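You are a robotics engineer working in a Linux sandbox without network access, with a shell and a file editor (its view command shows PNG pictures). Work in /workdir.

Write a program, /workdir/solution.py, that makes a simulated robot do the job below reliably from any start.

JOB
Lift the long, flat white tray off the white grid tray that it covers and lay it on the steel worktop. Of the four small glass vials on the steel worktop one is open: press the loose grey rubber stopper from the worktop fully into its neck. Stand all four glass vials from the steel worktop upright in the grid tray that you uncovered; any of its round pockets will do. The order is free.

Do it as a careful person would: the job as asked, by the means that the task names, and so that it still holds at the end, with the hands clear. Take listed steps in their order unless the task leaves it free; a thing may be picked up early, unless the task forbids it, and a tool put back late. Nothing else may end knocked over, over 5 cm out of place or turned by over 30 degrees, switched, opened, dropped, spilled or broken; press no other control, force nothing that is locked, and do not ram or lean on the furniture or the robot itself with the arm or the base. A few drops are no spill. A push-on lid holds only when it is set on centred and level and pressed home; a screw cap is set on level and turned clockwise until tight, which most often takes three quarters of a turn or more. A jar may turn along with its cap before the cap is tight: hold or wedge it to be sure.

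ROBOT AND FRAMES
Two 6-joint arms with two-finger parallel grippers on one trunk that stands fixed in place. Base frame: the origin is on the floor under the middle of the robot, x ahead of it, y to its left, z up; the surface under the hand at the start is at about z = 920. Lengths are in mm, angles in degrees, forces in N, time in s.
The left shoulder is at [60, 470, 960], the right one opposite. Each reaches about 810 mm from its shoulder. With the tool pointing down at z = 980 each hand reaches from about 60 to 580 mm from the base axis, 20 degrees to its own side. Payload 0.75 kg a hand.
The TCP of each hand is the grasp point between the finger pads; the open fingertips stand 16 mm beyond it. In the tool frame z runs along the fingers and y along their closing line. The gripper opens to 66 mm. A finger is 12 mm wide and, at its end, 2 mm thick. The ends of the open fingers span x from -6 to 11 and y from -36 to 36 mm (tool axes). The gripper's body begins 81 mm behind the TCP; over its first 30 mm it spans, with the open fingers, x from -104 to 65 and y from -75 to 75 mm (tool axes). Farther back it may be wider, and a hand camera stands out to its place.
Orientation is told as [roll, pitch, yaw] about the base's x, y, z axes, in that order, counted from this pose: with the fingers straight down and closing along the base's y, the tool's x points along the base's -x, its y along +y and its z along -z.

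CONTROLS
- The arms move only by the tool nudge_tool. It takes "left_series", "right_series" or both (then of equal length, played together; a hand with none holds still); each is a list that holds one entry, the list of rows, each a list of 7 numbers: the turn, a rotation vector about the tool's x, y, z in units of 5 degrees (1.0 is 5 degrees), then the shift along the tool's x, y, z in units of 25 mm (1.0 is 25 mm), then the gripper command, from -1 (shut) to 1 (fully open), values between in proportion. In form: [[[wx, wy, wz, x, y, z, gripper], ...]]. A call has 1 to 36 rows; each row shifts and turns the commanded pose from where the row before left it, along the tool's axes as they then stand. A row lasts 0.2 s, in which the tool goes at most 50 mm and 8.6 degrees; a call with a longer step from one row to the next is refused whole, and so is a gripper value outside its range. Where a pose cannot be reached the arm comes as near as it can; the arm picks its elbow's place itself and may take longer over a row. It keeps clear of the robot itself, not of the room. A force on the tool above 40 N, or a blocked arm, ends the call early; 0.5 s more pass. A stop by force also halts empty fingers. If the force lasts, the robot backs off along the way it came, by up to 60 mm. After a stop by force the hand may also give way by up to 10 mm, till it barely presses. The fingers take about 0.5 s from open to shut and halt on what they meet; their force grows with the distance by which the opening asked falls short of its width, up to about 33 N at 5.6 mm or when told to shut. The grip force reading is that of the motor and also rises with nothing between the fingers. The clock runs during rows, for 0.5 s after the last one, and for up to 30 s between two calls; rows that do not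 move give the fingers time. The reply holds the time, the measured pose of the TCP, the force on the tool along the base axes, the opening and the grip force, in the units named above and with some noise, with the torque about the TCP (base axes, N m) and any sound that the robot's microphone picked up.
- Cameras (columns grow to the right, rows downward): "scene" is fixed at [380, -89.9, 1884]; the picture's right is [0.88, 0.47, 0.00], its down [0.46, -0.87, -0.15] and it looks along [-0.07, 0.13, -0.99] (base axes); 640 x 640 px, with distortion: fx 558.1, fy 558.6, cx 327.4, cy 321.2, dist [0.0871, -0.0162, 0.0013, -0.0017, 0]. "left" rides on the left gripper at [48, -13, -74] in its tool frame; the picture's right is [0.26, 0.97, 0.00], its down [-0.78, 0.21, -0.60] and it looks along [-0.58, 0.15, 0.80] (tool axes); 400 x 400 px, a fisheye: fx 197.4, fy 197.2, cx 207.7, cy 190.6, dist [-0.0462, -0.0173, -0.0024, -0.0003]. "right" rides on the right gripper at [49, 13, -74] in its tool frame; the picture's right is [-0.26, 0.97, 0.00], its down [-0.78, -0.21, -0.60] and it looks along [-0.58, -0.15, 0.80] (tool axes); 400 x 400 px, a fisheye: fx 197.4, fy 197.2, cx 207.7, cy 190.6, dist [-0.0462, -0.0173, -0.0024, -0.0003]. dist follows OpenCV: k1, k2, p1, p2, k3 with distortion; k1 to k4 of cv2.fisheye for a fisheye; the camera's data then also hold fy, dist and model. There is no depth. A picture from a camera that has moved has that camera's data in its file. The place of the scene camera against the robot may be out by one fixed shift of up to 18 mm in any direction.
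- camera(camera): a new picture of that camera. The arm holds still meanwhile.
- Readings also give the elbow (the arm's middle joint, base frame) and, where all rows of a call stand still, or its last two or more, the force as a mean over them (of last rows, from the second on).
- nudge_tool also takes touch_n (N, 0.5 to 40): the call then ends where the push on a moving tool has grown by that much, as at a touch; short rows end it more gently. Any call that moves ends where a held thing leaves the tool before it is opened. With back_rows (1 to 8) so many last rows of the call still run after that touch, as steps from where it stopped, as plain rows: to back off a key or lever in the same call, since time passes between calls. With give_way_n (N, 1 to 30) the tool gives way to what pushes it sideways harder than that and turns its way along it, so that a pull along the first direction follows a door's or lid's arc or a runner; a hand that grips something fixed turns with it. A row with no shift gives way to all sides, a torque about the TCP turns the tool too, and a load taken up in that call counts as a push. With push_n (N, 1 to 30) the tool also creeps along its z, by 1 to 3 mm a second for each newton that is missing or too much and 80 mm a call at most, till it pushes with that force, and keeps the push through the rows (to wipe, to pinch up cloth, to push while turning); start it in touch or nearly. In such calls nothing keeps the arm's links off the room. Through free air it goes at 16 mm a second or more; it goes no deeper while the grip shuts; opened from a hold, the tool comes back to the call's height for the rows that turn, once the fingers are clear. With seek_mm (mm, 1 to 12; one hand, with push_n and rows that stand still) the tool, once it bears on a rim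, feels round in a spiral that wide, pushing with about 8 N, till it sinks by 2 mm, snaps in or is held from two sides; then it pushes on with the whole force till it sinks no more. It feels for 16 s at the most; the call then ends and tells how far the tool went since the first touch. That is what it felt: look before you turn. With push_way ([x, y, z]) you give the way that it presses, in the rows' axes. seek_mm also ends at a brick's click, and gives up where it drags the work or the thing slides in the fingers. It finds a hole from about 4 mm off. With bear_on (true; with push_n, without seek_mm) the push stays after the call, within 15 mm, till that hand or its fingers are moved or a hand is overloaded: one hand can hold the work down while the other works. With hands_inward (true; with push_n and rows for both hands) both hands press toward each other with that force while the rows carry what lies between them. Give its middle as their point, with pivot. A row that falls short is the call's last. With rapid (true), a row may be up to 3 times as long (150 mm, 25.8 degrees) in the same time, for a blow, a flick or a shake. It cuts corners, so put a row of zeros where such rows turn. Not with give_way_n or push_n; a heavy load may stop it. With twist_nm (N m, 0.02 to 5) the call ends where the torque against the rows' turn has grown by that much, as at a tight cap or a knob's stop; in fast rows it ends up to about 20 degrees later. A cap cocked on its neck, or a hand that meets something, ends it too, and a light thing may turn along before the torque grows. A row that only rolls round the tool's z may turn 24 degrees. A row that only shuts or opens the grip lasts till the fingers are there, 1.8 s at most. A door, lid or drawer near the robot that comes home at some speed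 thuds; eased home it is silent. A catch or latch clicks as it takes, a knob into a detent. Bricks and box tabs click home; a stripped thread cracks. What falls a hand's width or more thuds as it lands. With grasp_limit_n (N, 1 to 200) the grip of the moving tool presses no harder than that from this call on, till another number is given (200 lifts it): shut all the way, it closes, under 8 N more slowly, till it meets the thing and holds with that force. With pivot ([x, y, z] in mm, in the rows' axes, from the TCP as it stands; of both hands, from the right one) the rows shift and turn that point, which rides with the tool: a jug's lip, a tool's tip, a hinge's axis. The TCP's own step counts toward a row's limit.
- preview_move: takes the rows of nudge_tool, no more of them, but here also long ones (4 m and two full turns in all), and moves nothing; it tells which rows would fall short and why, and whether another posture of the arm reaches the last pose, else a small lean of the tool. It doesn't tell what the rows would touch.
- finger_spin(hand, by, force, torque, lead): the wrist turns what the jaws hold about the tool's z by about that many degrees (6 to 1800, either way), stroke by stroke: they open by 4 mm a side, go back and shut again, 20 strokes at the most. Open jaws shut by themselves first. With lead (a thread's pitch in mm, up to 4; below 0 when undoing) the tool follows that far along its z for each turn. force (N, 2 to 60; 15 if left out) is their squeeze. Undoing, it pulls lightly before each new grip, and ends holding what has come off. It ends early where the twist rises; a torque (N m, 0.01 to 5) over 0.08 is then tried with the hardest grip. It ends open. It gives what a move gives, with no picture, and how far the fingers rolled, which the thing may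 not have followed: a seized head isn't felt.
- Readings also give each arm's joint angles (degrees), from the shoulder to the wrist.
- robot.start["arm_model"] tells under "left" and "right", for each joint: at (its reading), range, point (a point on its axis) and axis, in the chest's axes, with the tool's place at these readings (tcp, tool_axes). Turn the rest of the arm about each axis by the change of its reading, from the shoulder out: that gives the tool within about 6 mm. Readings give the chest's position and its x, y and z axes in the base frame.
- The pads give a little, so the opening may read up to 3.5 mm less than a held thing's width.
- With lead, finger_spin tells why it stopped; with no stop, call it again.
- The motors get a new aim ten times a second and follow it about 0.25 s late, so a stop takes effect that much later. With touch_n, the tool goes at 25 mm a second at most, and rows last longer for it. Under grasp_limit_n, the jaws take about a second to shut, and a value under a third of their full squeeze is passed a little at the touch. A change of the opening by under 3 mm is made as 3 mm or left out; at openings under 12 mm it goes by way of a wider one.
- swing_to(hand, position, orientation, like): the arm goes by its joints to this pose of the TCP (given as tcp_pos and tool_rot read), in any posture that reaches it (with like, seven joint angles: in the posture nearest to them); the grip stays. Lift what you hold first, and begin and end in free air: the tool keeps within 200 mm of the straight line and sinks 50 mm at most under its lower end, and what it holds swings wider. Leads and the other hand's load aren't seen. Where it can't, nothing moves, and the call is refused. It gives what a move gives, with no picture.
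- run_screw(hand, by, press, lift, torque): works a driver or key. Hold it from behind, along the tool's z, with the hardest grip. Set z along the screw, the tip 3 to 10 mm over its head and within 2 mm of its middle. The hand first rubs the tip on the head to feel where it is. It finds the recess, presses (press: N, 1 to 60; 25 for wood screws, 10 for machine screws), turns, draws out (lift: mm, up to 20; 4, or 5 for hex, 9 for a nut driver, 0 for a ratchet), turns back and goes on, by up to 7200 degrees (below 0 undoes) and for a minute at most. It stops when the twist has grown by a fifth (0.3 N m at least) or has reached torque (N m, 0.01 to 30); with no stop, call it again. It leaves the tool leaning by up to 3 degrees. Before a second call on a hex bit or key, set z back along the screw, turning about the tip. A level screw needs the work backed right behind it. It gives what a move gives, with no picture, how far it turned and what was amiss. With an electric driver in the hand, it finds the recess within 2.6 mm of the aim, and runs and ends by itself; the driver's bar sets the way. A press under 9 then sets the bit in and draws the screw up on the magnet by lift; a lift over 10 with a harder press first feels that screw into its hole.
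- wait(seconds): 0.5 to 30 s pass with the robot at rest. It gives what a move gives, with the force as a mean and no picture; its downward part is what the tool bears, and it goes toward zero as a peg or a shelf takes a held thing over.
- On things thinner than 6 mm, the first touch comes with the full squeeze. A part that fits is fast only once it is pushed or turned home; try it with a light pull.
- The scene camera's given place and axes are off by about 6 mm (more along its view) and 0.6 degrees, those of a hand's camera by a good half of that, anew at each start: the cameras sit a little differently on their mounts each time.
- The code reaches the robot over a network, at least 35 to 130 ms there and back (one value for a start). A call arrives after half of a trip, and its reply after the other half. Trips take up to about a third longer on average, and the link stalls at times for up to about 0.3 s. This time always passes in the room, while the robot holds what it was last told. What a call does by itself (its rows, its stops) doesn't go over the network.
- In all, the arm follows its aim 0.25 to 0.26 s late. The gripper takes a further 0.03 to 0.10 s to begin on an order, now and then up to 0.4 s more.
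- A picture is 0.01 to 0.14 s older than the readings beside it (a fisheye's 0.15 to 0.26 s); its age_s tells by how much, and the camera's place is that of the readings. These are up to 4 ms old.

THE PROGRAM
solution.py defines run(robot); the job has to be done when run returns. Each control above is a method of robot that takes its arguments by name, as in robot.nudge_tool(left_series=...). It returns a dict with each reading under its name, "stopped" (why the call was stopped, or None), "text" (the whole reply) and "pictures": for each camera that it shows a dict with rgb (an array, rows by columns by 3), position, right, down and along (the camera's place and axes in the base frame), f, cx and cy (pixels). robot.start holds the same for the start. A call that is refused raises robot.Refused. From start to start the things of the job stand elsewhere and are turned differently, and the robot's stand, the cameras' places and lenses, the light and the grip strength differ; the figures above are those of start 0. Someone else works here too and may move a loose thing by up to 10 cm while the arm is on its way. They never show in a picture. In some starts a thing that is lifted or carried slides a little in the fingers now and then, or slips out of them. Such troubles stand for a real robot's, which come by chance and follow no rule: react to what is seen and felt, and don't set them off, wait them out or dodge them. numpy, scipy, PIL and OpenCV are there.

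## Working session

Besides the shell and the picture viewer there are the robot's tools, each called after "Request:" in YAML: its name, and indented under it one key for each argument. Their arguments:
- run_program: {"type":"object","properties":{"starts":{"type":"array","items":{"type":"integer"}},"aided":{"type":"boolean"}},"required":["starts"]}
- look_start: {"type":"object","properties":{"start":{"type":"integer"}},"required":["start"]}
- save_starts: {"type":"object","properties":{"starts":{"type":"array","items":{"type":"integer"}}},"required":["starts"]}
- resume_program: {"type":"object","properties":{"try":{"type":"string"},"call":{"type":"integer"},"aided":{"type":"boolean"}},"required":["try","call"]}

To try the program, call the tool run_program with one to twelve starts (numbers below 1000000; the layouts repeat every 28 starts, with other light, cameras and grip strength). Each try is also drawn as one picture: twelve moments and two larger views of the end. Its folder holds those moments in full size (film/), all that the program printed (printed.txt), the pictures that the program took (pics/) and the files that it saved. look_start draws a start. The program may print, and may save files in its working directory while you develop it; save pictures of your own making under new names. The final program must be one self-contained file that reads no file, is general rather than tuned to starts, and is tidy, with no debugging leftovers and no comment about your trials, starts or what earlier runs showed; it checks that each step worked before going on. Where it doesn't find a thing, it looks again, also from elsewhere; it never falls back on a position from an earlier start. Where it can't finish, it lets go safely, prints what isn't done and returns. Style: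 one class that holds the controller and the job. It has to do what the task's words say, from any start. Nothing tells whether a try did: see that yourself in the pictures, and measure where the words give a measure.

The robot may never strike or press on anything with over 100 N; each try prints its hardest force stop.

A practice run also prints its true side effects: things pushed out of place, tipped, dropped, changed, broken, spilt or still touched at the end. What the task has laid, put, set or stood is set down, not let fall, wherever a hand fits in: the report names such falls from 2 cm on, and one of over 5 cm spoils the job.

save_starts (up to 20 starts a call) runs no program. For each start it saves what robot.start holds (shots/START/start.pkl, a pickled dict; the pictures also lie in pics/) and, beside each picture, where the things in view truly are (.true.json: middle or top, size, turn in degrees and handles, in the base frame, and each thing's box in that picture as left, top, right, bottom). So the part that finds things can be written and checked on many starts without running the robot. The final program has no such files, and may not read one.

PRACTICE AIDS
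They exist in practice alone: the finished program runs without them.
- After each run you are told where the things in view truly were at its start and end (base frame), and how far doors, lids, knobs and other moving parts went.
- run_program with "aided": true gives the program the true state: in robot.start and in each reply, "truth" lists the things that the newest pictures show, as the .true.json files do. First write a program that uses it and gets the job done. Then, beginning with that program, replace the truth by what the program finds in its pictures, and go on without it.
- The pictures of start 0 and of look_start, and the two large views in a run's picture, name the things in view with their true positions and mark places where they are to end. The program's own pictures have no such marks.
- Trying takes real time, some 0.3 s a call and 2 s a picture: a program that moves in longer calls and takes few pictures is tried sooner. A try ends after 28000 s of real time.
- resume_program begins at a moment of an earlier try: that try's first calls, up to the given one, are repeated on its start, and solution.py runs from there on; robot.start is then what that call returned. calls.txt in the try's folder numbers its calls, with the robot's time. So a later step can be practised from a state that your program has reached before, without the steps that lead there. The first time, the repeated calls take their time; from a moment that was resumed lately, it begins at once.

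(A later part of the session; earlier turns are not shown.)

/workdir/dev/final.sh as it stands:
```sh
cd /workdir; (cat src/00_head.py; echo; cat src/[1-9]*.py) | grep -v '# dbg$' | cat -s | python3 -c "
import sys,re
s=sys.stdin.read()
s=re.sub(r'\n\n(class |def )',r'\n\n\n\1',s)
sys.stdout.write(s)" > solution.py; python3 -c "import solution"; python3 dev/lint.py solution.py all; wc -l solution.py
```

```bash
cd /workdir; sh dev/final.sh; wc -l solution.py; ls runs | tail -5; diff <(cat /tmp/src_v063/*.py) <(cat src/*.py)
```

```text
1524 solution.py
1524 solution.py
065_start593
065_start596
065_start598
065_start602
065_start607
55,56c55,57
< RESTS = [(93, 11, -2, 300), (57, 22, -20, 0), (93, 39, -120, -8), (70, 39, -120, -8), (49, 40, -120, -8),
<          (0, 36, -120, 0), (0, 52, -120, 0)]
---
> RESTS = [(93, 11, -2, 300), (57, 22, -20, 0), (93, 38.5, -120, -8), (0, 52, -120, 0)]
> # How it may stand or lean in a pocket: its tilt, its middle's height, and how far that lies off the pocket's axis.
> LEANS = [(0, 36, 0), (40, 40, 10), (50, 40, 11), (60, 39.5, 11.7), (70, 39, 12.3), (80, 39, 14)]
736a738
>         widely_new = cv2.blur(new, (11, 11))
739c741
<             return self.sample(cv2.blur(new, (11, 11)), self.project(view, points)) > 0.5
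---
>             return self.sample(widely_new, self.project(view, points)) > 0.5
744,746c746,751
<     def fallen(self, view, kind, possible):
<         """The ways a vial may lie about or stand on the grid with its middle at a `possible` point, best first."""
<         found, anywhere = [], self.lattice(np.zeros(3), (240, 410), 1.4 if view.arm else 2).reshape(-1, 3)
---
>     def ways_to_rest(self, pitch, possible):
>         """How a dropped vial may rest with its middle at a `possible` point: its axis and its middles each."""
>         def axes(tilt):
>             return [self.vial_axes(tilt, heading)[:, 2] for heading in range(0, 360, 4 if tilt else 360)]
> 
>         anywhere = self.lattice(np.zeros(3), (240, 410), pitch).reshape(-1, 3)
748,749c753
<             in_pocket = not tilt and height < GRID_HEIGHT + VIAL_HEIGHT / 2
<             middles = self.apply(self.grid, (POCKETS if in_pocket else anywhere) + (height - GRID_HEIGHT) * UP)
---
>             middles = self.apply(self.grid, anywhere + (height - GRID_HEIGHT) * UP)
751,754c755
<             for vial in self.stowed():
<                 middles = middles[np.linalg.norm((middles - vial.foot)[:, :2], axis=1) > 22]
<             for heading in range(0, 360, 4 if tilt else 360):
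<                 axis = self.vial_axes(tilt, heading)[:, 2]
---
>             for axis in axes(tilt):
757,764c758,779
<                 feet = ends[0, (nearest < beyond) & (beyond < farthest)]
<                 if len(feet):
<                     foot = feet[self.rate(view, kind, feet, axis).argmax()]
<                     foot, score = self.measure([view], kind, foot, 3.6 if view.arm else 1.8, axis)
<                     if kind == CLOSED and not view.arm:
<                         cap = np.median(self.shades(view, view.gray, foot, 5, HEIGHT[kind] - 1.5, 12, axis=axis))
<                         score -= 2 * max(0, cap / view.white - 0.48 + 0.1 * axis[2])
<                     found.append(self.candidate(kind, foot, axis, score, 0.04 if in_pocket else 0.1))
---
>                 yield axis, middles[(nearest < beyond) & (beyond < farthest)]
>         for tilt, height, off in LEANS:
>             for axis in axes(tilt):
>                 way = np.r_[axis[:2], 0] / max(np.hypot(*axis[:2]), 0.1)
>                 middles = self.apply(self.grid, POCKETS + (height - GRID_HEIGHT) * UP) + off * way
>                 yield axis, middles[possible(middles)]
> 
>     def fallen(self, view, kind, possible):
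>         """The dropped vials that this picture may show with their middles at `possible` points, best first."""
>         found = []
>         for axis, middles in self.ways_to_rest(1.4 if view.arm else 2, possible):
>             for vial in self.stowed():
>                 middles = middles[np.linalg.norm((middles - vial.foot)[:, :2], axis=1) > 22]
>             if len(middles):
>                 feet = middles - VIAL_HEIGHT / 2 * axis
>                 foot = feet[self.rate(view, kind, feet, axis).argmax()]
>                 foot, score = self.measure([view], kind, foot, 3.6 if view.arm else 1.8, axis)
>                 if kind == CLOSED and not view.arm:
>                     cap = np.median(self.shades(view, view.gray, foot, 5, HEIGHT[kind] - 1.5, 12, axis=axis))
>                     score -= 2 * max(0, cap / view.white - 0.48 + 0.1 * axis[2])
>                 in_pocket = not self.toppled(axis) and foot[2] < self.grid[2, 3] - POCKET_DEPTH / 2
>                 found.append(self.candidate(kind, foot, axis, score, 0.04 if in_pocket else 0.1))
908c923
<         """Parts of the worktop near this vial that are free but for it and in easy reach of this arm, best first."""
---
>         """Spots near this vial that are seen to be free but for it and lie in easy reach of this arm, best first."""
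912c927
<             clutter = (self.sample(view.edges, self.project(view, around)) * away).mean()
---
>             clutter = ((1 - self.sample(1 - view.edges, self.project(view, around))) * away).mean()
```

```bash
cd /workdir; sed -n 1,420p solution.py
```

```text
"""Uncover the grid tray, stopper the open vial and stand all four vials in the grid.

Lengths are in mm and poses are 4x4 matrices in the base frame. The arms' readings are off by
some degrees, so each arm is first calibrated on the grid tray's pockets and each hand camera on
its own fingers. Things are found from above, then measured from close by just before use.
"""
from itertools import chain, islice, product
from types import SimpleNamespace

import cv2
import numpy as np
from scipy import ndimage, optimize
from scipy.spatial.transform import Rotation

HANDS = ("left", "right")
UP = np.array([0.0, 0.0, 1.0])
# The readings of the six joints that move, and the places of three of them among the six.
JOINTS = [0, 1, 3, 4, 5, 6]
WAIST, SHOULDER, WRIST = 0, 1, 4
# How far a joint's aim lies from the joint while it turns backward and forward (degrees).
SLACK = [[-0.22, -2.5, -0.4, -0.25, -0.38, -0.3], [0.22, -0.4, 0.5, 0.25, 0.38, 0.3]]
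SHAKE = [0.6, 0, 0, 0, 1.2, 0]
ARM_LENGTH = 594.0
WRIST_CENTRE = np.array([0.0, 0.0, -200.0])
FULL_OPENING = 66.0
# Cross-sections of a finger in the tool frame: z, x from and to, y from and to beyond the opening.
FINGER = np.array([[16.7, -1.1, 8.5, 0, 2.8], [-6, -9.3, 13, 2.2, 12.1], [-22, -15, 15, 3.8, 22],
                   [-36, -20, 17, 5.2, 32], [-50, -25, 19, 6.6, 44], [-66, -31, 22, 8.2, 48]])
FINGERTIPS = np.array([3.6, 0.0, 16.7])
FINGER_TAPER = 0.1

WORKTOP = 920.0
WORK_CENTRE, WORK_HALF = np.array([450.0, 50.0]), np.array([250.0, 670.0])
# The worktop is free of machinery this far beyond the grid's middle.
WORKTOP_DEPTH = 170.0
TRAVEL_HEIGHT = WORKTOP + 100
GRID_HALF, GRID_HEIGHT = np.array([116.0, 110.0]), 28.0
GRID_TOP, GRID_YAWS = WORKTOP + GRID_HEIGHT, range(-88, 90, 4)
TRAY_HALF, TRAY_HEIGHT, TRAY_RIM, TRAY_WALL = np.array([47.0, 161.0]), 18.0, 9.5, 20.0
POCKETS = np.array([[36.4 * row, 32.5 * (column - 2.5), 0] for row in range(-2, 3) for column in range(6)])
POCKET_RADIUS, POCKET_DEPTH = 14.4, 16.0
OPEN, CLOSED, STOPPER, TRAY, NECK = "open vial", "stoppered vial", "stopper", "white tray", "open vial's neck"
KINDS = OPEN, CLOSED, STOPPER
AT_START, AT_END = {OPEN: 1, CLOSED: 3, STOPPER: 1}, {OPEN: 0, CLOSED: 4, STOPPER: 0}
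VIAL_RADIUS, VIAL_HEIGHT = 12.5, 48.0
STOPPER_HEIGHT, FLANGE = 10.0, 3.0
HEIGHT = {OPEN: VIAL_HEIGHT, CLOSED: VIAL_HEIGHT + FLANGE, STOPPER: STOPPER_HEIGHT, TRAY: TRAY_HEIGHT}
# How high above its foot the fingertips take a thing, and their opening around it and on it.
GRIP = {OPEN: 22.0, CLOSED: 22.0, STOPPER: 6.3, TRAY: 5.0}
AROUND = {OPEN: 40.0, CLOSED: 40.0, STOPPER: 34.0, TRAY: 42.0}
SQUEEZE = {OPEN: 9.0, CLOSED: 9.0, STOPPER: 11.0, TRAY: 13.0}
# A stopper that only rests in the neck stands this much higher than one that is pressed home.
PROUD = 2.0
# How a dropped vial may rest: its tilt, its middle's height, and from and to how far its ends lie outside the grid.
RESTS = [(93, 11, -2, 300), (57, 22, -20, 0), (93, 38.5, -120, -8), (0, 52, -120, 0)]
# How it may stand or lean in a pocket: its tilt, its middle's height, and how far that lies off the pocket's axis.
LEANS = [(0, 36, 0), (40, 40, 10), (50, 40, 11), (60, 39.5, 11.7), (70, 39, 12.3), (80, 39, 14)]
# The fingers' opening around a toppled vial, which may lie close beside something.
NARROW = 32.0
# Views of the grid for calibration: swing and least lean (degrees), and distance.
VIEWPOINTS = [(0, 20, 135), (-30, 20, 110), (25, 15, 125), (-15, 10, 100), (10, 35, 120)]
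ROUNDS, SETBACKS = 40, 10

Setback = RuntimeError


class VialJob:
    """The controller of both arms, the eyes, and the steps of the job."""

    def __init__(self, robot):
        self.robot = robot
        self.reading = robot.start
        self.arms = {hand: self.describe_arm(hand) for hand in HANDS}
        self.scene_correction = np.eye(4)
        self.grid = self.tray = None
        self.things, self.mistaken, self.used_pockets = [], [], []
        self.bare_view = self.stoppered = None
        self.snapped, self.setbacks = False, 0

    @property
    def worktop(self):
        return self.grid[2, 3] - GRID_HEIGHT

    # ---------------------------------------------------------------- geometry

    @staticmethod
    def turn(vector):
        return cv2.Rodrigues(np.asarray(vector, float))[0]

    @staticmethod
    def turn_vector(matrix):
        return Rotation.from_matrix(matrix).as_rotvec()

    @staticmethod
    def pose(position, axes):
        u, _, vt = np.linalg.svd(np.asarray(axes, float))
        result = np.eye(4)
        result[:3, :3], result[:3, 3] = u @ vt, position
        return result

    @staticmethod
    def apply(pose, points):
        return np.asarray(points, float) @ pose[:3, :3].T + pose[:3, 3]

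    @staticmethod
    def shifted(pose, by):
        result = pose.copy()
        result[:3, 3] += by
        return result

    def tool_pose(self, point, heading, lean, local=(0, 0, 0)):
        """The pose that leans the fingers towards `heading` and puts their `local` at `point`."""
        axes = Rotation.from_euler("yz", [-lean, heading], degrees=True).as_matrix() * [-1, 1, -1]
        return self.pose(np.asarray(point, float) - axes @ local, axes)

    def between(self, start, goal, share):
        turn = self.turn_vector(goal[:3, :3] @ start[:3, :3].T)
        position = start[:3, 3] + share * (goal[:3, 3] - start[:3, 3])
        return self.pose(position, self.turn(share * turn) @ start[:3, :3])

    def gap(self, start, goal):
        """The distance (mm) and the angle (degrees) between two poses."""
        angle = np.linalg.norm(self.turn_vector(goal[:3, :3] @ start[:3, :3].T))
        return np.linalg.norm(goal[:3, 3] - start[:3, 3]), np.degrees(angle)

    # ---------------------------------------------------------------- kinematics

    def describe_arm(self, hand):
        model = self.reading["arm_model"][hand]
        chest = np.array(self.reading["chest position"])
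        axes = np.array(model["axis"])[JOINTS]
        tool = self.pose(chest + model["tcp"], np.transpose(model["tool_axes"]))
        camera = np.linalg.inv(tool) @ self.camera_pose(self.reading["pictures"][hand])
        return SimpleNamespace(
            hand=hand, rest=np.radians(model["at"])[JOINTS], limits=np.radians(model["range"])[JOINTS],
            points=chest + np.array(model["point"])[JOINTS], tool=tool,
            axes=axes / np.linalg.norm(axes, axis=1, keepdims=True), camera=camera, mount=camera,
            mount_by_fingers=camera, offsets=np.zeros(6), slack=np.radians(SLACK), aim=None, opening=FULL_OPENING,
            sightings=[], load=None)

    def camera_pose(self, picture):
        return self.pose(picture["position"],
                         np.transpose([picture["right"], picture["down"], picture["along"]]))

    def forward(self, arm, angles):
        """The tool's pose and the Jacobian at these joint angles."""
        frame = np.eye(4)
        points, axes = np.zeros((6, 3)), np.zeros((6, 3))
        for j in range(6):
            points[j], axes[j] = self.apply(frame, arm.points[j]), frame[:3, :3] @ arm.axes[j]
            link = np.eye(4)
            link[:3, :3] = self.turn(arm.axes[j] * (angles[j] - arm.rest[j]))
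            link[:3, 3] = arm.points[j] - link[:3, :3] @ arm.points[j]
            frame = frame @ link
        tool = frame @ arm.tool
        return tool, np.vstack([np.cross(axes, tool[:3, 3] - points).T, axes.T])

    def inverse(self, arm, goal, angles):
        """The joint angles near `angles` that give this pose, or None."""
        angles = np.array(angles)
        for _ in range(40):
            tool, jacobian = self.forward(arm, angles)
            error = np.r_[goal[:3, 3] - tool[:3, 3], self.turn_vector(goal[:3, :3] @ tool[:3, :3].T)]
            if np.abs(error[:3]).max() < 0.01 and np.abs(error[3:]).max() < 1e-4:
                return angles
            step = np.linalg.lstsq(jacobian, error, rcond=None)[0]
            angles += step * min(1.0, 0.25 / np.abs(step).max())
        return None

    def read_angles(self, arm):
        """The joint angles as read, made finer with the tool's read pose."""
        coarse = np.radians(self.reading[f"{arm.hand}_joint angles"])[JOINTS]
        axes = Rotation.from_euler("xyz", self.reading[f"{arm.hand}_tool_rot"], degrees=True).as_matrix()
        fine = self.inverse(arm, self.pose(self.reading[f"{arm.hand}_tcp_pos"], axes * [-1, 1, -1]), coarse)
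        return coarse if fine is None else fine

    def angles(self, arm):
        """The true joint angles."""
        return self.read_angles(arm) + arm.offsets

    def where(self, arm):
        """The tool's true pose."""
        return self.forward(arm, self.angles(arm))[0]

    def tool_point(self, arm, angles, local):
        """Where the tool's point `local` is at these angles, and how each joint moves it."""
        tool, jacobian = self.forward(arm, angles)
        point = self.apply(tool, local)
        return point, jacobian[:3] + np.cross(jacobian[3:].T, point - tool[:3, 3]).T

    def at_height(self, arm, angles, local, height):
        """These angles with the shoulder turned until the tool's point `local` is at `height`."""
        angles = angles.copy()
        for _ in range(3):
            point, jacobian = self.tool_point(arm, angles, local)
            angles[SHOULDER] += (height - point[2]) / jacobian[2, SHOULDER]
        return angles

    @staticmethod
    def bearing(arm, point):
        """The direction from the shoulder to a point, in degrees."""
        return np.degrees(np.arctan2(*(point - arm.points[SHOULDER])[1::-1]))

    def solve(self, arm, goal):
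        """True joint angles for this pose that are well inside the arm's ranges, or None."""
        if np.linalg.norm(self.apply(goal, WRIST_CENTRE) - arm.points[SHOULDER]) > ARM_LENGTH:
            return None
        angles = np.radians([0.0, 25, 55, 0, 85, 0])
        swing = self.bearing(arm, goal[:3, 3]) - self.bearing(arm, arm.tool[:3, 3])
        angles[WAIST] = arm.rest[WAIST] + np.radians(swing) * arm.axes[WAIST, 2]
        angles = self.inverse(arm, goal, angles)
        if angles is None:
            return None
        read, room = angles - arm.offsets, np.radians([5, 5, 28, 80, 125, 60])
        inside = (read > arm.limits[:, 0] + room).all() and (read < arm.limits[:, 1] - np.radians(5)).all()
        return angles if inside else None

    def reach(self, arm, goal):
        """True joint angles for a pose that has to be reached."""
        angles = self.solve(arm, goal)
        if angles is None:
            raise Setback("a pose is out of reach")
        return angles

    # ---------------------------------------------------------------- motion

    def send(self, arm, aims, grips=None, **options):
        """Command a row for each of these joint aims; False if the arm was stopped."""
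        rows, last = [], self.forward(arm, arm.aim)[0]
        for aim, opening in zip(aims, grips or [arm.opening] * len(aims)):
            goal = self.forward(arm, aim)[0]
            distance, angle = self.gap(last, goal)
            parts, start = int(max(distance / 48, angle / 8.2)) + 1, last
            for part in range(1, parts + 1):
                stop = self.between(start, goal, part / parts)
                step = np.linalg.inv(last) @ stop
                rows.append([*np.degrees(self.turn_vector(step[:3, :3])) / 5, *step[:3, 3] / 25,
                             2 * opening / FULL_OPENING - 1])
                last = stop
            arm.aim, arm.opening = aim.copy(), opening
        for first in range(0, len(rows), 36):
            series = {f"{arm.hand}_series": [np.array(rows[first:first + 36]).tolist()]}
            self.reading = self.robot.nudge_tool(**series, **options)
            self.snapped |= "snap" in self.reading["text"]
            if self.reading["stopped"] or "out of reach" in self.reading["text"]:
                arm.aim = self.read_angles(arm)
                self.relax(arm)
                return False
        return True

    def relax(self, arm):
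        """Put the aim amid each joint's slack, where the arm stands still and presses on nothing."""
        aim = self.read_angles(arm) + arm.slack.mean(axis=0)
        goal = self.forward(arm, aim)[0]
        angles = Rotation.from_matrix(goal[:3, :3] * [-1, 1, -1]).as_euler("xyz", degrees=True)
        self.reading = self.robot.swing_to(hand=arm.hand, position=goal[:3, 3].tolist(), orientation=angles.tolist())
        arm.aim = aim

    def grip(self, arm, *openings):
        """Order these openings one after the other; gives the width that the fingers reach."""
        openings = [*openings, openings[-1], openings[-1]]
        self.send(arm, [arm.aim] * len(openings), openings)
        return self.width(arm)

    def width(self, arm):
        return self.reading[f"{arm.hand}_gripper_width"]

    def follow(self, arm, path):
        """Lead the joints along `path`, taking up their slack, and leave them relaxed at its end."""
        path = np.vstack([self.angles(arm), path]) - arm.offsets
        middle = arm.slack.mean(axis=0)
        leads, run, lead = [], np.zeros(6), middle
        for step in np.diff(path, axis=0):
            moving = np.abs(step) > np.radians(0.004)
            lead = np.where(moving, np.where(step > 0, arm.slack[1], arm.slack[0]), lead)
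            run = np.where(step * run < 0, step, run + step)
            leads.append(lead)
        aims = [path[0] + (leads[0] + 2 * middle) / 3, path[0] + (5 * leads[0] + middle) / 6]
        aims += list(path[1:] + leads)
        aims += [aims[-1], path[-1] + (lead + middle) / 2, path[-1] + middle]
        if not self.send(arm, aims):
            raise Setback("the arm was stopped on its way")
        missed = np.clip(path[-1] - self.read_angles(arm), -0.01, 0.01) * (np.abs(run) > np.radians(2))
        arm.slack += 0.2 * missed

    def shares(self, start, goal, speed):
        """How far along a smooth move between two poses each row is, at `speed` mm a row."""
        distance, angle = self.gap(start, goal)
        count = int(1.5 * max(distance / speed, angle / 7)) + 3
        return (1 - np.cos(np.pi * np.arange(1, count + 1) / count)) / 2

    def carry(self, arm, goal, speed=22.0):
        """Move the tool in a straight line to this pose."""
        path = [self.angles(arm)]
        start = self.forward(arm, path[0])[0]
        for share in self.shares(start, goal, speed):
            path.append(self.inverse(arm, self.between(start, goal, share), path[-1]))
            if path[-1] is None:
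                raise Setback("a straight move leaves the arm's reach")
        self.follow(arm, path[1:])

    def travel(self, arm, goal):
        """Go to these joint angles: up first, then across above everything, and down last."""
        def lifted(angles):
            height = self.tool_point(arm, angles, FINGERTIPS)[0][2]
            return self.at_height(arm, angles, FINGERTIPS, max(height, TRAVEL_HEIGHT))

        start, path = self.angles(arm), []
        corners = [start, lifted(start), lifted(goal), goal]
        for leg, (first, last) in enumerate(zip(corners, corners[1:])):
            if np.abs(last - first).max() > 1e-3:
                shares = self.shares(self.forward(arm, first)[0], self.forward(arm, last)[0], 36 if leg == 1 else 20)
                steps = [first + share * (last - first) for share in shares]
                path += [lifted(step) for step in steps] if leg == 1 else steps
        if path:
            self.follow(arm, path)

    def park(self):
        """Draw both hands back, clear of the worktop and of the view from above."""
        for arm in self.arms.values():
            spot = np.array([130.0, np.sign(arm.points[SHOULDER, 1]) * 230, WORKTOP + 200])
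            if np.linalg.norm(self.where(arm)[:3, 3] - spot) > 30:
                self.travel(arm, self.reach(arm, self.tool_pose(spot, self.bearing(arm, spot), 0)))
                self.relax(arm)

    def line_up(self, arm, local, target, tolerance=0.5):
        """Shift the hand until lowering it would bring the tool's point `local` onto `target`.

        The waist and the wrist do the shifting, with a dying shake that frees them from friction.
        Each try ends a little off at random, so later tries correct less and ask for less.
        """
        joints, tries = [WAIST, WRIST], np.zeros(6)
        base = self.read_angles(arm) + arm.slack.mean(axis=0)
        for attempt in range(12):
            landing, jacobian = self.tool_point(arm, self.at_height(arm, self.angles(arm), local, target[2]), local)
            miss, allowed = (target - landing)[:2], tolerance + 0.08 * attempt
            if np.linalg.norm(miss) < allowed:
                return
            change = np.zeros(6)
            change[joints] = np.linalg.solve(jacobian[:2, joints], miss)
            needed = np.abs(change) * np.linalg.norm(jacobian[:2], axis=0) > 0.7 * allowed
            if not needed.any():
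                return
            tries += needed
            base = base + needed * change * np.where(tries > 1, 0.5, 1.0)
            aim, shake = np.where(needed, base, arm.aim), np.radians(SHAKE) * needed
            self.send(arm, [aim + shake * (1 - row / 8) * (-1) ** row for row in range(9)])
        raise Setback("the hand could not be lined up")

    def go_to_height(self, arm, local, height, tolerance=0.6, wary=9.0):
        """Raise or lower the tool's point `local` by the shoulder alone, which hardly shifts it.

        The last `wary` mm of a way down go in small steps and end at a light touch.
        Gives by how much the point stays above `height`.
        """
        def remaining():
            point, jacobian = self.tool_point(arm, self.angles(arm), local)
            return point[2] - height, -jacobian[2, SHOULDER]

        above, lever = remaining()
        down, goal = above > 0, arm.aim.copy()
        lead = arm.slack[int(down), SHOULDER]
        step, free_lag = max(0, above - wary) if down else above, lead * lever + 7
        goal[SHOULDER] = self.read_angles(arm)[SHOULDER] + lead
        for _ in range(20 if down else 4):
            if (above if down else -above) < tolerance:
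                break
            goal[SHOULDER] += step / lever
            count = int(abs(goal - arm.aim)[SHOULDER] * lever / 6) + 2
            shares = np.sin(np.pi / 2 * np.arange(1, count + 1) / count)
            if not self.send(arm, [arm.aim + share * (goal - arm.aim) for share in shares]):
                break
            before, (above, lever) = above, remaining()
            lag = (goal - self.read_angles(arm))[SHOULDER] * lever
            if 1 < step <= 2.5 and before - above > 0.75 * step:
                free_lag = lag
            if down and lag > free_lag + 4:
                break
            step = min(2.5, above)
        return remaining()[0]

    # ---------------------------------------------------------------- pictures

    def look(self, arm=None):
        """A new picture from this arm's camera, or from above, with the camera's true pose."""
        name = arm.hand if arm else "scene"
        if arm:
            self.reading = self.robot.wait(seconds=0.5)
        picture = self.robot.camera(camera=name)["pictures"][name]
        gray = picture["rgb"].astype(np.float32).mean(axis=2)
        view = SimpleNamespace(picture=picture, arm=arm, pose=self.camera_pose(picture),
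                               gray=cv2.GaussianBlur(gray, (0, 0), 0.6), clear=np.ones_like(gray))
        if arm:
            view.angles, view.opening = self.read_angles(arm), self.width(arm)
            view.tool = self.forward(arm, view.angles + arm.offsets)[0]
            view.pose = view.tool @ arm.mount
            view.clear = self.clear_part(view)
        else:
            view.pose = self.scene_correction @ view.pose
        slope = cv2.Sobel(view.gray, -1, 1, 0, scale=0.125) + 1j * cv2.Sobel(view.gray, -1, 0, 1, scale=0.125)
        faint = np.maximum(2.5, cv2.GaussianBlur(view.gray, (0, 0), 8) / 40)
        grain = slope ** 2 / (np.abs(slope) ** 2 + faint ** 2) * view.clear
        view.grain = np.dstack([grain.real, grain.imag]).astype(np.float32)
        view.edges = np.abs(grain).astype(np.float32)
        burnt = cv2.erode(view.gray, np.ones((3, 3))) > 245
        view.legible, view.white = view.clear * ~burnt, np.percentile(view.gray, 98) * (1 + 2 * burnt.mean())
        return view

    @staticmethod
    def project(view, points, pose=None):
        """The pixels of these points as complex numbers, column + 1j * row."""
        pose = view.pose if pose is None else pose
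        local = (points - pose[:3, 3]) @ pose[:3, :3]
        across, depth = local[..., 0] + 1j * local[..., 1], local[..., 2]
        lens = view.picture
        k = lens["dist"]
        if lens["model"] == "fisheye":
            radius = np.abs(across) + 1e-9
            angle = np.minimum(np.arctan2(radius, depth), 1.5)
            flat = across / radius * angle * np.polyval([*k[3::-1], 1], angle ** 2)
```

```bash
cd /workdir; sed -n 420,830p solution.py
```

```text
            flat = across / radius * angle * np.polyval([*k[3::-1], 1], angle ** 2)
        else:
            flat = across / depth
            square, skew = np.abs(flat) ** 2, k[3] + 1j * k[2]
            flat = flat * np.polyval([k[4], k[1], k[0], 1], square) + 2 * skew * square + np.conj(skew) * flat ** 2
        return lens["f"] * flat.real + lens["cx"] + 1j * (lens["fy"] * flat.imag + lens["cy"])

    @staticmethod
    def sample(image, pixels):
        """The image's values at these pixels, 0 outside it."""
        count = pixels.size
        table = np.resize(pixels.astype(np.complex64), (count // 1024 + 1, 1024))
        values = cv2.remap(image, table.view(np.float32).reshape(-1, 1024, 2), None, cv2.INTER_LINEAR)
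        return values.reshape(table.size, -1)[:count].reshape(pixels.shape + image.shape[2:])

    def clear_part(self, view):
        """1 where a hand's picture shows the room, 0 on the fingers and outside the lens."""
        clear = np.zeros_like(view.gray)
        cv2.circle(clear, (round(view.picture["cx"]), round(view.picture["cy"])), 192, 1, -1)
        for side in (-1, 1):
            for near, far in zip(FINGER[:-1], FINGER[1:]):
                corners = self.finger_corners(np.array([near, far]), view.opening, side)
                pixels = self.project(view, corners.reshape(-1, 3), view.arm.mount)
                hull = cv2.convexHull(np.round(np.c_[pixels.real, pixels.imag]).astype(np.int32))
                cv2.fillConvexPoly(clear, hull, 0)
        return cv2.erode(clear, np.ones((3, 3)))

    @staticmethod
    def finger_corners(sections, opening, side):
        """The corners, in the tool frame, of these cross-sections of one finger."""
        corners = np.stack([sections[:, [x, y, 0]] for x in (1, 2) for y in (3, 4)], axis=1)
        return (corners + [0, opening / 2, 0]) * [1, side, 1]

    # ---------------------------------------------------------------- outlines

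    @staticmethod
    def arc(radius, height, count, first=0, last=360):
        """Short strokes (count x 2 ends x 3) along a level circle, counter-clockwise."""
        angles = np.radians(first + (last - first) * (np.arange(count) + 0.5) / count)[:, None] + [-0.02, 0.02]
        return np.stack([radius * np.cos(angles), radius * np.sin(angles), np.full_like(angles, height)], axis=-1)

    @staticmethod
    def line(start, end, count):
        """Short strokes (count x 2 ends x 3) along a straight line."""
        shares = ((np.arange(count) + 0.5) / count)[:, None, None] + np.array([[-0.005], [0.005]])
        return np.asarray(start, float) + shares * np.subtract(end, start)

    def likeness(self, view, strokes):
        """How well edges in the picture run along each of these strokes, from -1 to 1."""
        ends = self.project(view, strokes)
        way = ends[..., 1] - ends[..., 0]
        way = (way / (np.abs(way) + 1e-9)) ** 2
        grain = self.sample(view.grain, ends.mean(axis=-1))
        return -grain[..., 0] * way.real - grain[..., 1] * way.imag

    def snap(self, view, ends, reach, mask):
        """The edge next to each projected stroke that is brighter on the stroke's right."""
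        way = ends[:, 1] - ends[:, 0]
        middles, normals = ends.mean(axis=1), 1j * way / np.abs(way)
        steps = np.arange(-reach - 1, reach + 1.01, 0.25)
        pixels = middles[:, None] + steps * normals[:, None]
        profile = self.sample(view.gray, pixels)
        rise = profile[:, 4:] - profile[:, :-4]
        best = rise[:, 2:-2].argmax(axis=1) + 2
        before, peak, after = (rise[np.arange(len(rise)), best + step] for step in (-2, 0, 2))
        offset = steps[best + 2] + np.clip(0.25 * (before - after) / (before - 2 * peak + after - 1e-6), -0.5, 0.5)
        found = (peak > 6) & (peak >= before) & (peak >= after) & (self.sample(mask, pixels).min(axis=1) > 0.5)
        return middles + offset * normals, normals, found

    def fit_edges(self, view, ends_at, spread, reaches, mask=None):
        """Fit the numbers, expected within `spread` of 0, from which `ends_at` projects an outline.

        Gives the numbers and which strokes then lie on an edge.
        """
        spread = np.r_[spread, 0.4]
        scaled = np.zeros(len(spread))
        for reach in reaches:
            edges, normals, found = self.snap(view, ends_at((scaled * spread)[:-1]), reach,
                                              view.clear if mask is None else mask)

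            def misses(trial):
                *numbers, blur = trial * spread
                return ((ends_at(np.array(numbers)).mean(axis=1) - edges) / normals).real + blur

            for _ in range(3):
                miss = misses(scaled)
                slopes = np.stack([misses(scaled + step) - miss for step in 1e-3 * np.eye(len(spread))], axis=1) * 1e3
                weights = found / (1 + (miss / (reach / 3)) ** 2) / 0.3
                scaled -= np.linalg.solve(slopes.T * weights @ slopes + np.eye(len(spread)),
                                          slopes.T @ (weights * miss) + scaled)
        return (scaled * spread)[:-1], found & (np.abs(misses(scaled)) < 0.7)

    def nudged(self, pose, change, about):
        """`pose` turned about a point by change[3:] (radians) and shifted by change[:3]."""
        turn = self.turn(change[3:])
        return self.pose(about + turn @ (pose[:3, 3] - about) + change[:3], turn @ pose[:3, :3])

    # ---------------------------------------------------------------- the grid and calibration

    def spot_grid(self, view, near, span, tilts, yaws):
        """Search the picture for the pattern of pockets; gives the grid's pose as it appears."""
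        pitch, best = 2.5, (0.0, None)
        xs, ys = (np.arange(-half - 125, half + 125, pitch) for half in span)
        plane = np.stack(np.meshgrid(xs, ys, [0.0], indexing="ij"), axis=-1)[:, :, 0]
        within = (np.abs(plane[..., :2]) <= span).all(axis=-1)
        reachable = self.apply(near, plane)[..., 0] < WORK_CENTRE[0] + WORK_HALF[0]
        radii = np.hypot(*np.mgrid[-8:9, -8:9]) * pitch
        wall, rim = np.float32((radii > 8) & (radii < 13)), np.uint8(np.abs(radii - 16.3) < 1.3)
        for tilt in [(0, 0, 0, a, b, 0) for a in np.radians(tilts) for b in np.radians(tilts)]:
            frame = self.nudged(near, np.array(tilt), near[:3, 3])
            pixels = self.project(view, self.apply(frame, plane))
            top = np.log(self.sample(view.gray, pixels) + 10)
            around = cv2.erode(cv2.dilate(top, np.ones((3, 3))), rim)
            pocket = np.clip(around - cv2.filter2D(top, -1, wall / wall.sum()), 0, 0.07)
            pocket *= reachable & (self.sample(view.clear, pixels) > 0.5)
            for yaw in np.radians(yaws):
                pattern = np.zeros((101, 101), np.float32)
                cells = np.round(POCKETS @ self.turn(yaw * UP).T / pitch).astype(int) + 50
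                pattern[cells[:, 0], cells[:, 1]] = 1
                score = cv2.filter2D(cv2.GaussianBlur(pocket, (0, 0), 1), -1, pattern) * within
                cell = np.unravel_index(score.argmax(), score.shape)
                if score[cell] > best[0]:
                    best = score[cell], frame @ self.pose(plane[cell], self.turn(yaw * UP))
        return best[1]

    def fit_grid(self, view, guess, reaches=(6, 4, 3, 2, 1.5), least=7):
        """The grid's pose as it appears in this picture, from the rims of its pockets, or None."""
        if guess is None:
            return None
        rims = (POCKETS[:, None, None] + self.arc(POCKET_RADIUS, 0, 20)).reshape(-1, 2, 3)
        change, on_edge = self.fit_edges(
            view, lambda c: self.project(view, self.apply(self.nudged(guess, c, guess[:3, 3]), rims)),
            [5, 5, 5] + [0.05 if view.arm else 0.01] * 3, reaches)
        view.pockets = on_edge.reshape(len(POCKETS), -1).mean(axis=1)
        return self.nudged(guess, change, guess[:3, 3]) if (view.pockets > 0.5).sum() >= least else None

    def finger_edges(self, opening):
        """Strokes along the fingers' outlines as a hand camera sees them, bright side right."""
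        corners = np.array([[-18, 4.6, -30], [-2.8, 0.5, 12], [0.3, 0.07, 16.7], [5.6, 0.07, 16.7],
                            [8.9, 3.7, 14], [13, 12.1, -6]]) + [0, opening / 2, 0]
        strokes = np.vstack([self.line(*corners[i:i + 2], count) for i, count in ((0, 15), (2, 4), (4, 11))])
        return np.vstack([strokes[:, ::-1], strokes * [1, -1, 1]])

    def calibrate_mount(self, arm, views):
        """Find where the camera sits on the hand, from its fingers at several openings."""
        strokes = [self.finger_edges(view.opening) for view in views]
        shifts = np.stack(np.meshgrid(*[np.arange(-14, 14.1, 1.0)] * 3), axis=-1).reshape(-1, 3)
        score = -0.002 * (shifts ** 2).sum(axis=1)
        for view, edges in zip(views, strokes):
            ends = self.project(view, edges[::2] - shifts[:, None, None], arm.camera)
            side = 2j * np.exp(1j * np.angle(ends[..., 1] - ends[..., 0]))
            bright, dark = (self.sample(view.gray, ends[..., 0] + sign * side) for sign in (1, -1))
            score += np.clip((bright - dark) / 60, -0.5, 1).sum(axis=1)
        start = self.shifted(arm.camera, shifts[score.argmax()])
        changes = []
        for view, edges in zip(views, strokes):
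            change, on_edge = self.fit_edges(
                view, lambda c: self.project(view, edges, self.nudged(start, c, FINGERTIPS)),
                [2, 2, 2, 0.003, 0.003, 0.003], (3, 2, 1.5), mask=np.ones_like(view.gray))
            if min(on_edge[:30].sum(), on_edge[30:].sum()) >= 15:
                changes.append(change)
        if changes:
            arm.mount = arm.mount_by_fingers = self.nudged(start, np.median(changes, axis=0), FINGERTIPS)
        return bool(changes)

    def calibrate(self):
        """Fit the grid's pose, the joints' offsets and the cameras' mounts to all sightings."""
        arms = list(self.arms.values())
        spread = np.r_[np.radians([0.8, 0.5, 0.5, 3, 3, 3]), 0.3, 0.3, 0.3, np.radians([0.35] * 3)]

        def adopt(numbers):
            self.grid = self.pose([*numbers[:2], GRID_TOP + numbers[2]], self.turn(numbers[3] * UP))
            for arm, errors in zip(arms, numbers[4:].reshape(2, 12) * spread):
                arm.offsets, arm.mount = errors[:6], self.nudged(arm.mount_by_fingers, errors[6:], FINGERTIPS)

        def misses(numbers):
            adopt(numbers)
            result = [[numbers[2] / 1.5], numbers[4:]]
            for arm in arms:
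                for angles, camera in arm.sightings:
                    tool = self.forward(arm, angles + arm.offsets)[0]
                    error = np.linalg.inv(tool) @ self.grid @ camera @ np.linalg.inv(arm.mount)
                    result += [(self.apply(error, [0, 0, 80]) - [0, 0, 80]) / 0.5,
                               self.turn_vector(error[:3, :3]) / np.radians(0.25)]
            return np.concatenate(result)

        guess = np.r_[self.grid[:2, 3], 0, self.turn_vector(self.grid[:3, :3])[2], np.zeros(24)]
        adopt(optimize.least_squares(misses, guess, loss="soft_l1", f_scale=2, ftol=1e-4,
                                     x_scale=[1, 1, 1, 0.003] + [1] * 24).x)

    # ---------------------------------------------------------------- vials and the stopper

    def shape(self, kind, axis=UP):
        """The outline of a round thing whose foot is the origin and whose x points at the camera."""
        def sides(bottom, top, count):
            return [self.line([0, y * bottom[0], bottom[1]], [0, y * top[0], top[1]], count) for y in (-1, 1)]

        def near(radius, height, count, span=90):
            return [self.arc(radius, height, count, -span, span)]

        def far(radius, height, count, span=90):
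            return [self.arc(radius, height, count, 180 - span, 180 + span)]

        if kind == NECK:
            return np.vstack(sides((12.2, 22), (12.2, 31), 4) + near(8, 45, 10)
                             + far(6.5, 38, 8, 60) + far(10, 48, 6, 60))
        top, body = HEIGHT[kind], sides((12.2, 2), (12.2, 31), 6)
        if self.toppled(axis):
            neck = sides((12, 33), (8.5, 38), 4) + sides((8.2, 39.5), (8.2, 41), 1) + sides((10, 44), (10, 47), 2)
            return np.vstack(body + neck + near(12.1, -0.4, 3, 50) + far(12.1, -0.4, 3, 50) + near(9.5, top, 4, 55))
        parts = [] if kind == STOPPER else body + near(12.1, 1, 13)
        if kind == OPEN:
            return np.vstack(parts + near(10, 44, 8) + far(10, 47.5, 8) + far(6.3, 48, 4))
        return np.vstack(parts + near(9.4, top - 2.4, 12) + far(9.25, top - 0.5, 12) + far(4.25, top, 3, 70))

    @staticmethod
    def toppled(axis):
        return axis[2] < 0.85

    @staticmethod
    def astray(thing):
        """True for a vial that rests in some other way than upright on the worktop."""
        return thing.level > 1

    @staticmethod
    def middle(thing):
        return thing.foot + HEIGHT[thing.kind] / 2 * thing.axis

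    @staticmethod
    def facing(view, strokes, feet, axis=UP):
        """These strokes set on each foot along the axis, and turned towards the camera."""
        across = np.cross(axis, view.pose[:3, 3] - feet)
        across /= np.linalg.norm(across, axis=-1, keepdims=True)
        frames = np.stack(np.broadcast_arrays(np.cross(across, axis), across, axis), axis=-2)
        points = strokes.reshape(-1, 3) @ frames + feet[..., None, :]
        return points.reshape(points.shape[:-2] + strokes.shape)

    def rate(self, view, kind, feet, axis=UP):
        """How well a thing of this kind on each foot agrees with the picture; seen end on, it shows no sides."""
        strokes, sight = self.shape(kind, axis), feet - view.pose[:3, 3]
        slant = np.linalg.norm(np.cross(axis, sight), axis=-1) / np.linalg.norm(sight, axis=-1)
        weights = np.where(strokes[:, 0, 2] == strokes[:, 1, 2], 1, np.minimum(1, (slant[..., None] / 0.15) ** 2))
        return np.average(self.likeness(view, self.facing(view, strokes, feet, axis)), axis=-1, weights=weights)

    @staticmethod
    def lattice(centre, span, pitch):
        """Level points at this pitch within `span` (x and y) of the centre."""
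        xs, ys = (np.arange(-(half // pitch), half // pitch + 1) * pitch for half in np.broadcast_to(span, 2))
        return centre + np.stack(np.meshgrid(xs, ys, [0.0], indexing="ij"), axis=-1)[:, :, 0]

    def outside(self, pose, half, points):
        """How far these points lie outside a rectangle, seen from above."""
        return (np.abs(self.apply(np.linalg.inv(pose), points)[..., :2]) - half).max(axis=-1)

    def measure(self, views, kind, foot, span, axis=UP):
        """The foot within `span` of `foot` that fits these pictures best, and how well the last one fits.

        Several pictures also tell its height.
        """
        expected, rise = foot, 2.4 * (len(views) > 1)
        for reach, pitch in ((span, 0.6), (0.6, 0.2)):
            heights = np.arange(-rise, rise + 0.01, pitch)[:, None, None] * UP
            feet = (self.lattice(foot, reach + 0.01, pitch).reshape(-1, 3) + heights).reshape(-1, 3)
            scores = [self.rate(view, kind, feet, axis) for view in views]
            best = np.argmax(np.mean(scores, axis=0) - (feet - expected) ** 2 @ [0.0015, 0.0015, 0.02])
            foot, rise = feet[best], rise / 4
        return foot, scores[-1][best]

    def shades(self, view, image, foot, *arc, axis=UP):
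        """The image's values along an arc round the axis of a thing that stands on this foot."""
        return self.sample(image, self.project(view, self.facing(view, self.arc(*arc), foot, axis).mean(axis=1)))

    def doubt(self, view, kind, foot):
        """How much the shades of a thing, against those around it, speak against its kind."""
        top = HEIGHT[kind]
        around = np.median(self.shades(view, view.gray, foot, 30, top / 2, 24)) + 1
        light = np.sqrt(around * view.white)
        doubts = [self.shades(view, view.edges, foot, 30, top / 2, 24).mean() - 0.36]
        if kind == OPEN:
            doubts.append(1.5 * (0.67 - np.median(self.shades(view, view.gray, foot, 8, top, 12)) / light))
        else:
            doubts.append(1.5 * (np.percentile(self.shades(view, view.gray, foot, 6, top, 12), 90) / light - 0.53))
        if kind == STOPPER:
            doubts.append(0.7 - np.percentile(self.shades(view, view.gray, foot, 13, top - 1, 16), 20) / around)
        else:
            doubts.append(self.shades(view, view.gray, foot, 11, 2, 8, -80, 80).mean() / light - 0.68)
        return 2 * np.clip(doubts, 0, None).sum()

    def candidates(self, view, centre, span):
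        """What may be a vial or a stopper on the worktop within `span` of the centre, best first."""
        pitch, found = 1.2 if view.arm else 2.0, []
        feet = self.lattice(np.r_[centre[:2], self.worktop], span, pitch)
        free = (self.outside(self.grid, GRID_HALF, feet) > 6) & (self.outside(self.tray, TRAY_HALF, feet) > 6)
        free &= self.sample(cv2.blur(view.edges, (15, 15)), self.project(view, feet)) > (0 if view.arm else 0.14)
        batches = np.array_split(feet[free], free.sum() // 2000 + 1)
        for kind in KINDS:
            scores = np.zeros(free.shape)
            scores[free] = np.concatenate([self.rate(view, kind, batch) for batch in batches])
            for foot in feet[(scores == ndimage.maximum_filter(scores, 7)) & (scores > 0.35)]:
                foot, score = self.measure([view], kind, foot, pitch)
                score -= self.doubt(view, kind, foot)
                found.append(self.candidate(kind, foot, UP, score, 0.15 * (kind == STOPPER)))
        if self.setbacks and self.bare_view and not view.arm:
            found += self.dropped(view)
        return sorted([thing for thing in found if thing.score > 0.42], key=lambda thing: -thing.score)

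    def candidate(self, kind, foot, axis, score, handicap=0.0):
        """A loose thing; it counts for less each time that one was sought in vain at that place."""
        score -= 0.15 * sum(old.kind == kind and np.linalg.norm(foot - old.foot) < 6 for old in self.mistaken)
        return SimpleNamespace(kind=kind, foot=foot, axis=axis, level=foot[2] - self.worktop, pocket=None,
                               score=score, worth=score - 0.2 - handicap)

    def dropped(self, view):
        """The likeliest dropped vial of each kind, by what is new from above since the grid was uncovered."""
        nearby, before = np.ones((3, 3)), self.bare_view.gray
        change = np.log((view.gray + 10) / (view.gray.clip(cv2.erode(before, nearby), cv2.dilate(before, nearby)) + 10))
        new = np.clip(cv2.dilate(np.abs(change), nearby) / 0.09, 0, 1)
        news = SimpleNamespace(**{**vars(view), "grain": view.grain * new[..., None]})
        widely_new = cv2.blur(new, (11, 11))

        def possible(points):
            return self.sample(widely_new, self.project(view, points)) > 0.5

        kinds = [kind for kind in (OPEN, CLOSED) if self.missing(kind) > 0]
        return [vial for kind in kinds for vial in self.fallen(news, kind, possible)[:1]]

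    def ways_to_rest(self, pitch, possible):
        """How a dropped vial may rest with its middle at a `possible` point: its axis and its middles each."""
        def axes(tilt):
            return [self.vial_axes(tilt, heading)[:, 2] for heading in range(0, 360, 4 if tilt else 360)]

        anywhere = self.lattice(np.zeros(3), (240, 410), pitch).reshape(-1, 3)
        for tilt, height, nearest, farthest in RESTS:
            middles = self.apply(self.grid, anywhere + (height - GRID_HEIGHT) * UP)
            middles = middles[possible(middles)]
            for axis in axes(tilt):
                ends = middles + np.multiply.outer([-0.5, 0.5], VIAL_HEIGHT * axis)[:, None]
                beyond = self.outside(self.grid, GRID_HALF, ends).min(axis=0)
                yield axis, middles[(nearest < beyond) & (beyond < farthest)]
        for tilt, height, off in LEANS:
            for axis in axes(tilt):
                way = np.r_[axis[:2], 0] / max(np.hypot(*axis[:2]), 0.1)
                middles = self.apply(self.grid, POCKETS + (height - GRID_HEIGHT) * UP) + off * way
                yield axis, middles[possible(middles)]

    def fallen(self, view, kind, possible):
        """The dropped vials that this picture may show with their middles at `possible` points, best first."""
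        found = []
        for axis, middles in self.ways_to_rest(1.4 if view.arm else 2, possible):
            for vial in self.stowed():
                middles = middles[np.linalg.norm((middles - vial.foot)[:, :2], axis=1) > 22]
            if len(middles):
                feet = middles - VIAL_HEIGHT / 2 * axis
                foot = feet[self.rate(view, kind, feet, axis).argmax()]
                foot, score = self.measure([view], kind, foot, 3.6 if view.arm else 1.8, axis)
                if kind == CLOSED and not view.arm:
                    cap = np.median(self.shades(view, view.gray, foot, 5, HEIGHT[kind] - 1.5, 12, axis=axis))
                    score -= 2 * max(0, cap / view.white - 0.48 + 0.1 * axis[2])
                in_pocket = not self.toppled(axis) and foot[2] < self.grid[2, 3] - POCKET_DEPTH / 2
                found.append(self.candidate(kind, foot, axis, score, 0.04 if in_pocket else 0.1))
        return sorted(found, key=lambda vial: -vial.worth)

    @staticmethod
    def vial_axes(tilt, heading):
        return Rotation.from_euler("yz", [tilt, heading], degrees=True).as_matrix()

    def find_things(self, view, centre, span):
        """Add to the known things those candidates that together make up the missing ones best."""
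        def apart(*pair):
            one, other = (thing.foot + np.outer([0, 0.5, 1], HEIGHT[thing.kind] * thing.axis) for thing in pair)
            size = np.abs(np.diff(self.project(view, one[0] + np.outer([0, 1], [18, 0, 0])))) * (not view.arm)
            return (np.linalg.norm(one[:, None] - other, axis=-1).min() > 20
                    and np.abs(self.project(view, one)[:, None] - self.project(view, other)).min() > size)

        sets = [[]]
        for new in self.candidates(view, centre, span)[:14]:
            sets += [chosen + [new] for chosen in sets if all(apart(new, old) for old in self.things + chosen)
                     and sum(old.kind == new.kind for old in chosen) < self.missing(new.kind)]
        self.things += max(sets, key=lambda chosen: sum(new.worth for new in chosen))

    def missing(self, kind):
        """How many things of this kind there are besides the known ones."""
        known = sum(thing.kind == kind for thing in self.things)
        return (AT_END if self.stoppered else AT_START)[kind] - known

    # ---------------------------------------------------------------- the white tray

    def tray_outline(self):
        strokes = []
        for inset, z, count in ((0, TRAY_HEIGHT, 8), (TRAY_RIM, TRAY_HEIGHT, 4), (TRAY_WALL, 11, 4)):
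            x, y = TRAY_HALF - inset
            for sign in (-1, 1):
                strokes += [self.line([sign * x, 10 - y, z], [sign * x, y - 10, z], 2 * count),
                            self.line([8 - x, sign * y, z], [x - 8, sign * y, z], count)]
        return np.vstack(strokes)

    def settled(self, tray):
        """The tray at this place and turn as it rests: on the grid, on the worktop, or from one to the other."""
        yaw = np.arctan2(tray[1, 0], tray[0, 0])
        level, length = self.pose([*tray[:2, 3], self.worktop], self.turn(yaw * UP)), TRAY_HALF[1]
        bottom = self.lattice(np.zeros(3), TRAY_HALF - 3, 2)
        borne = bottom[self.outside(self.grid, GRID_HALF, self.apply(level, bottom)) < 0, 1]
        if not len(borne):
            return level
        if borne.min() <= 0 <= borne.max():
            return self.shifted(level, GRID_HEIGHT * UP)
        edge = borne[np.abs(borne).argmin()]
        slope = GRID_HEIGHT / (abs(edge) + length)
        return level @ self.pose(slope * length * UP, self.turn([np.sign(edge) * slope, 0, 0]))

    def find_tray(self, view, near, span, turns):
```

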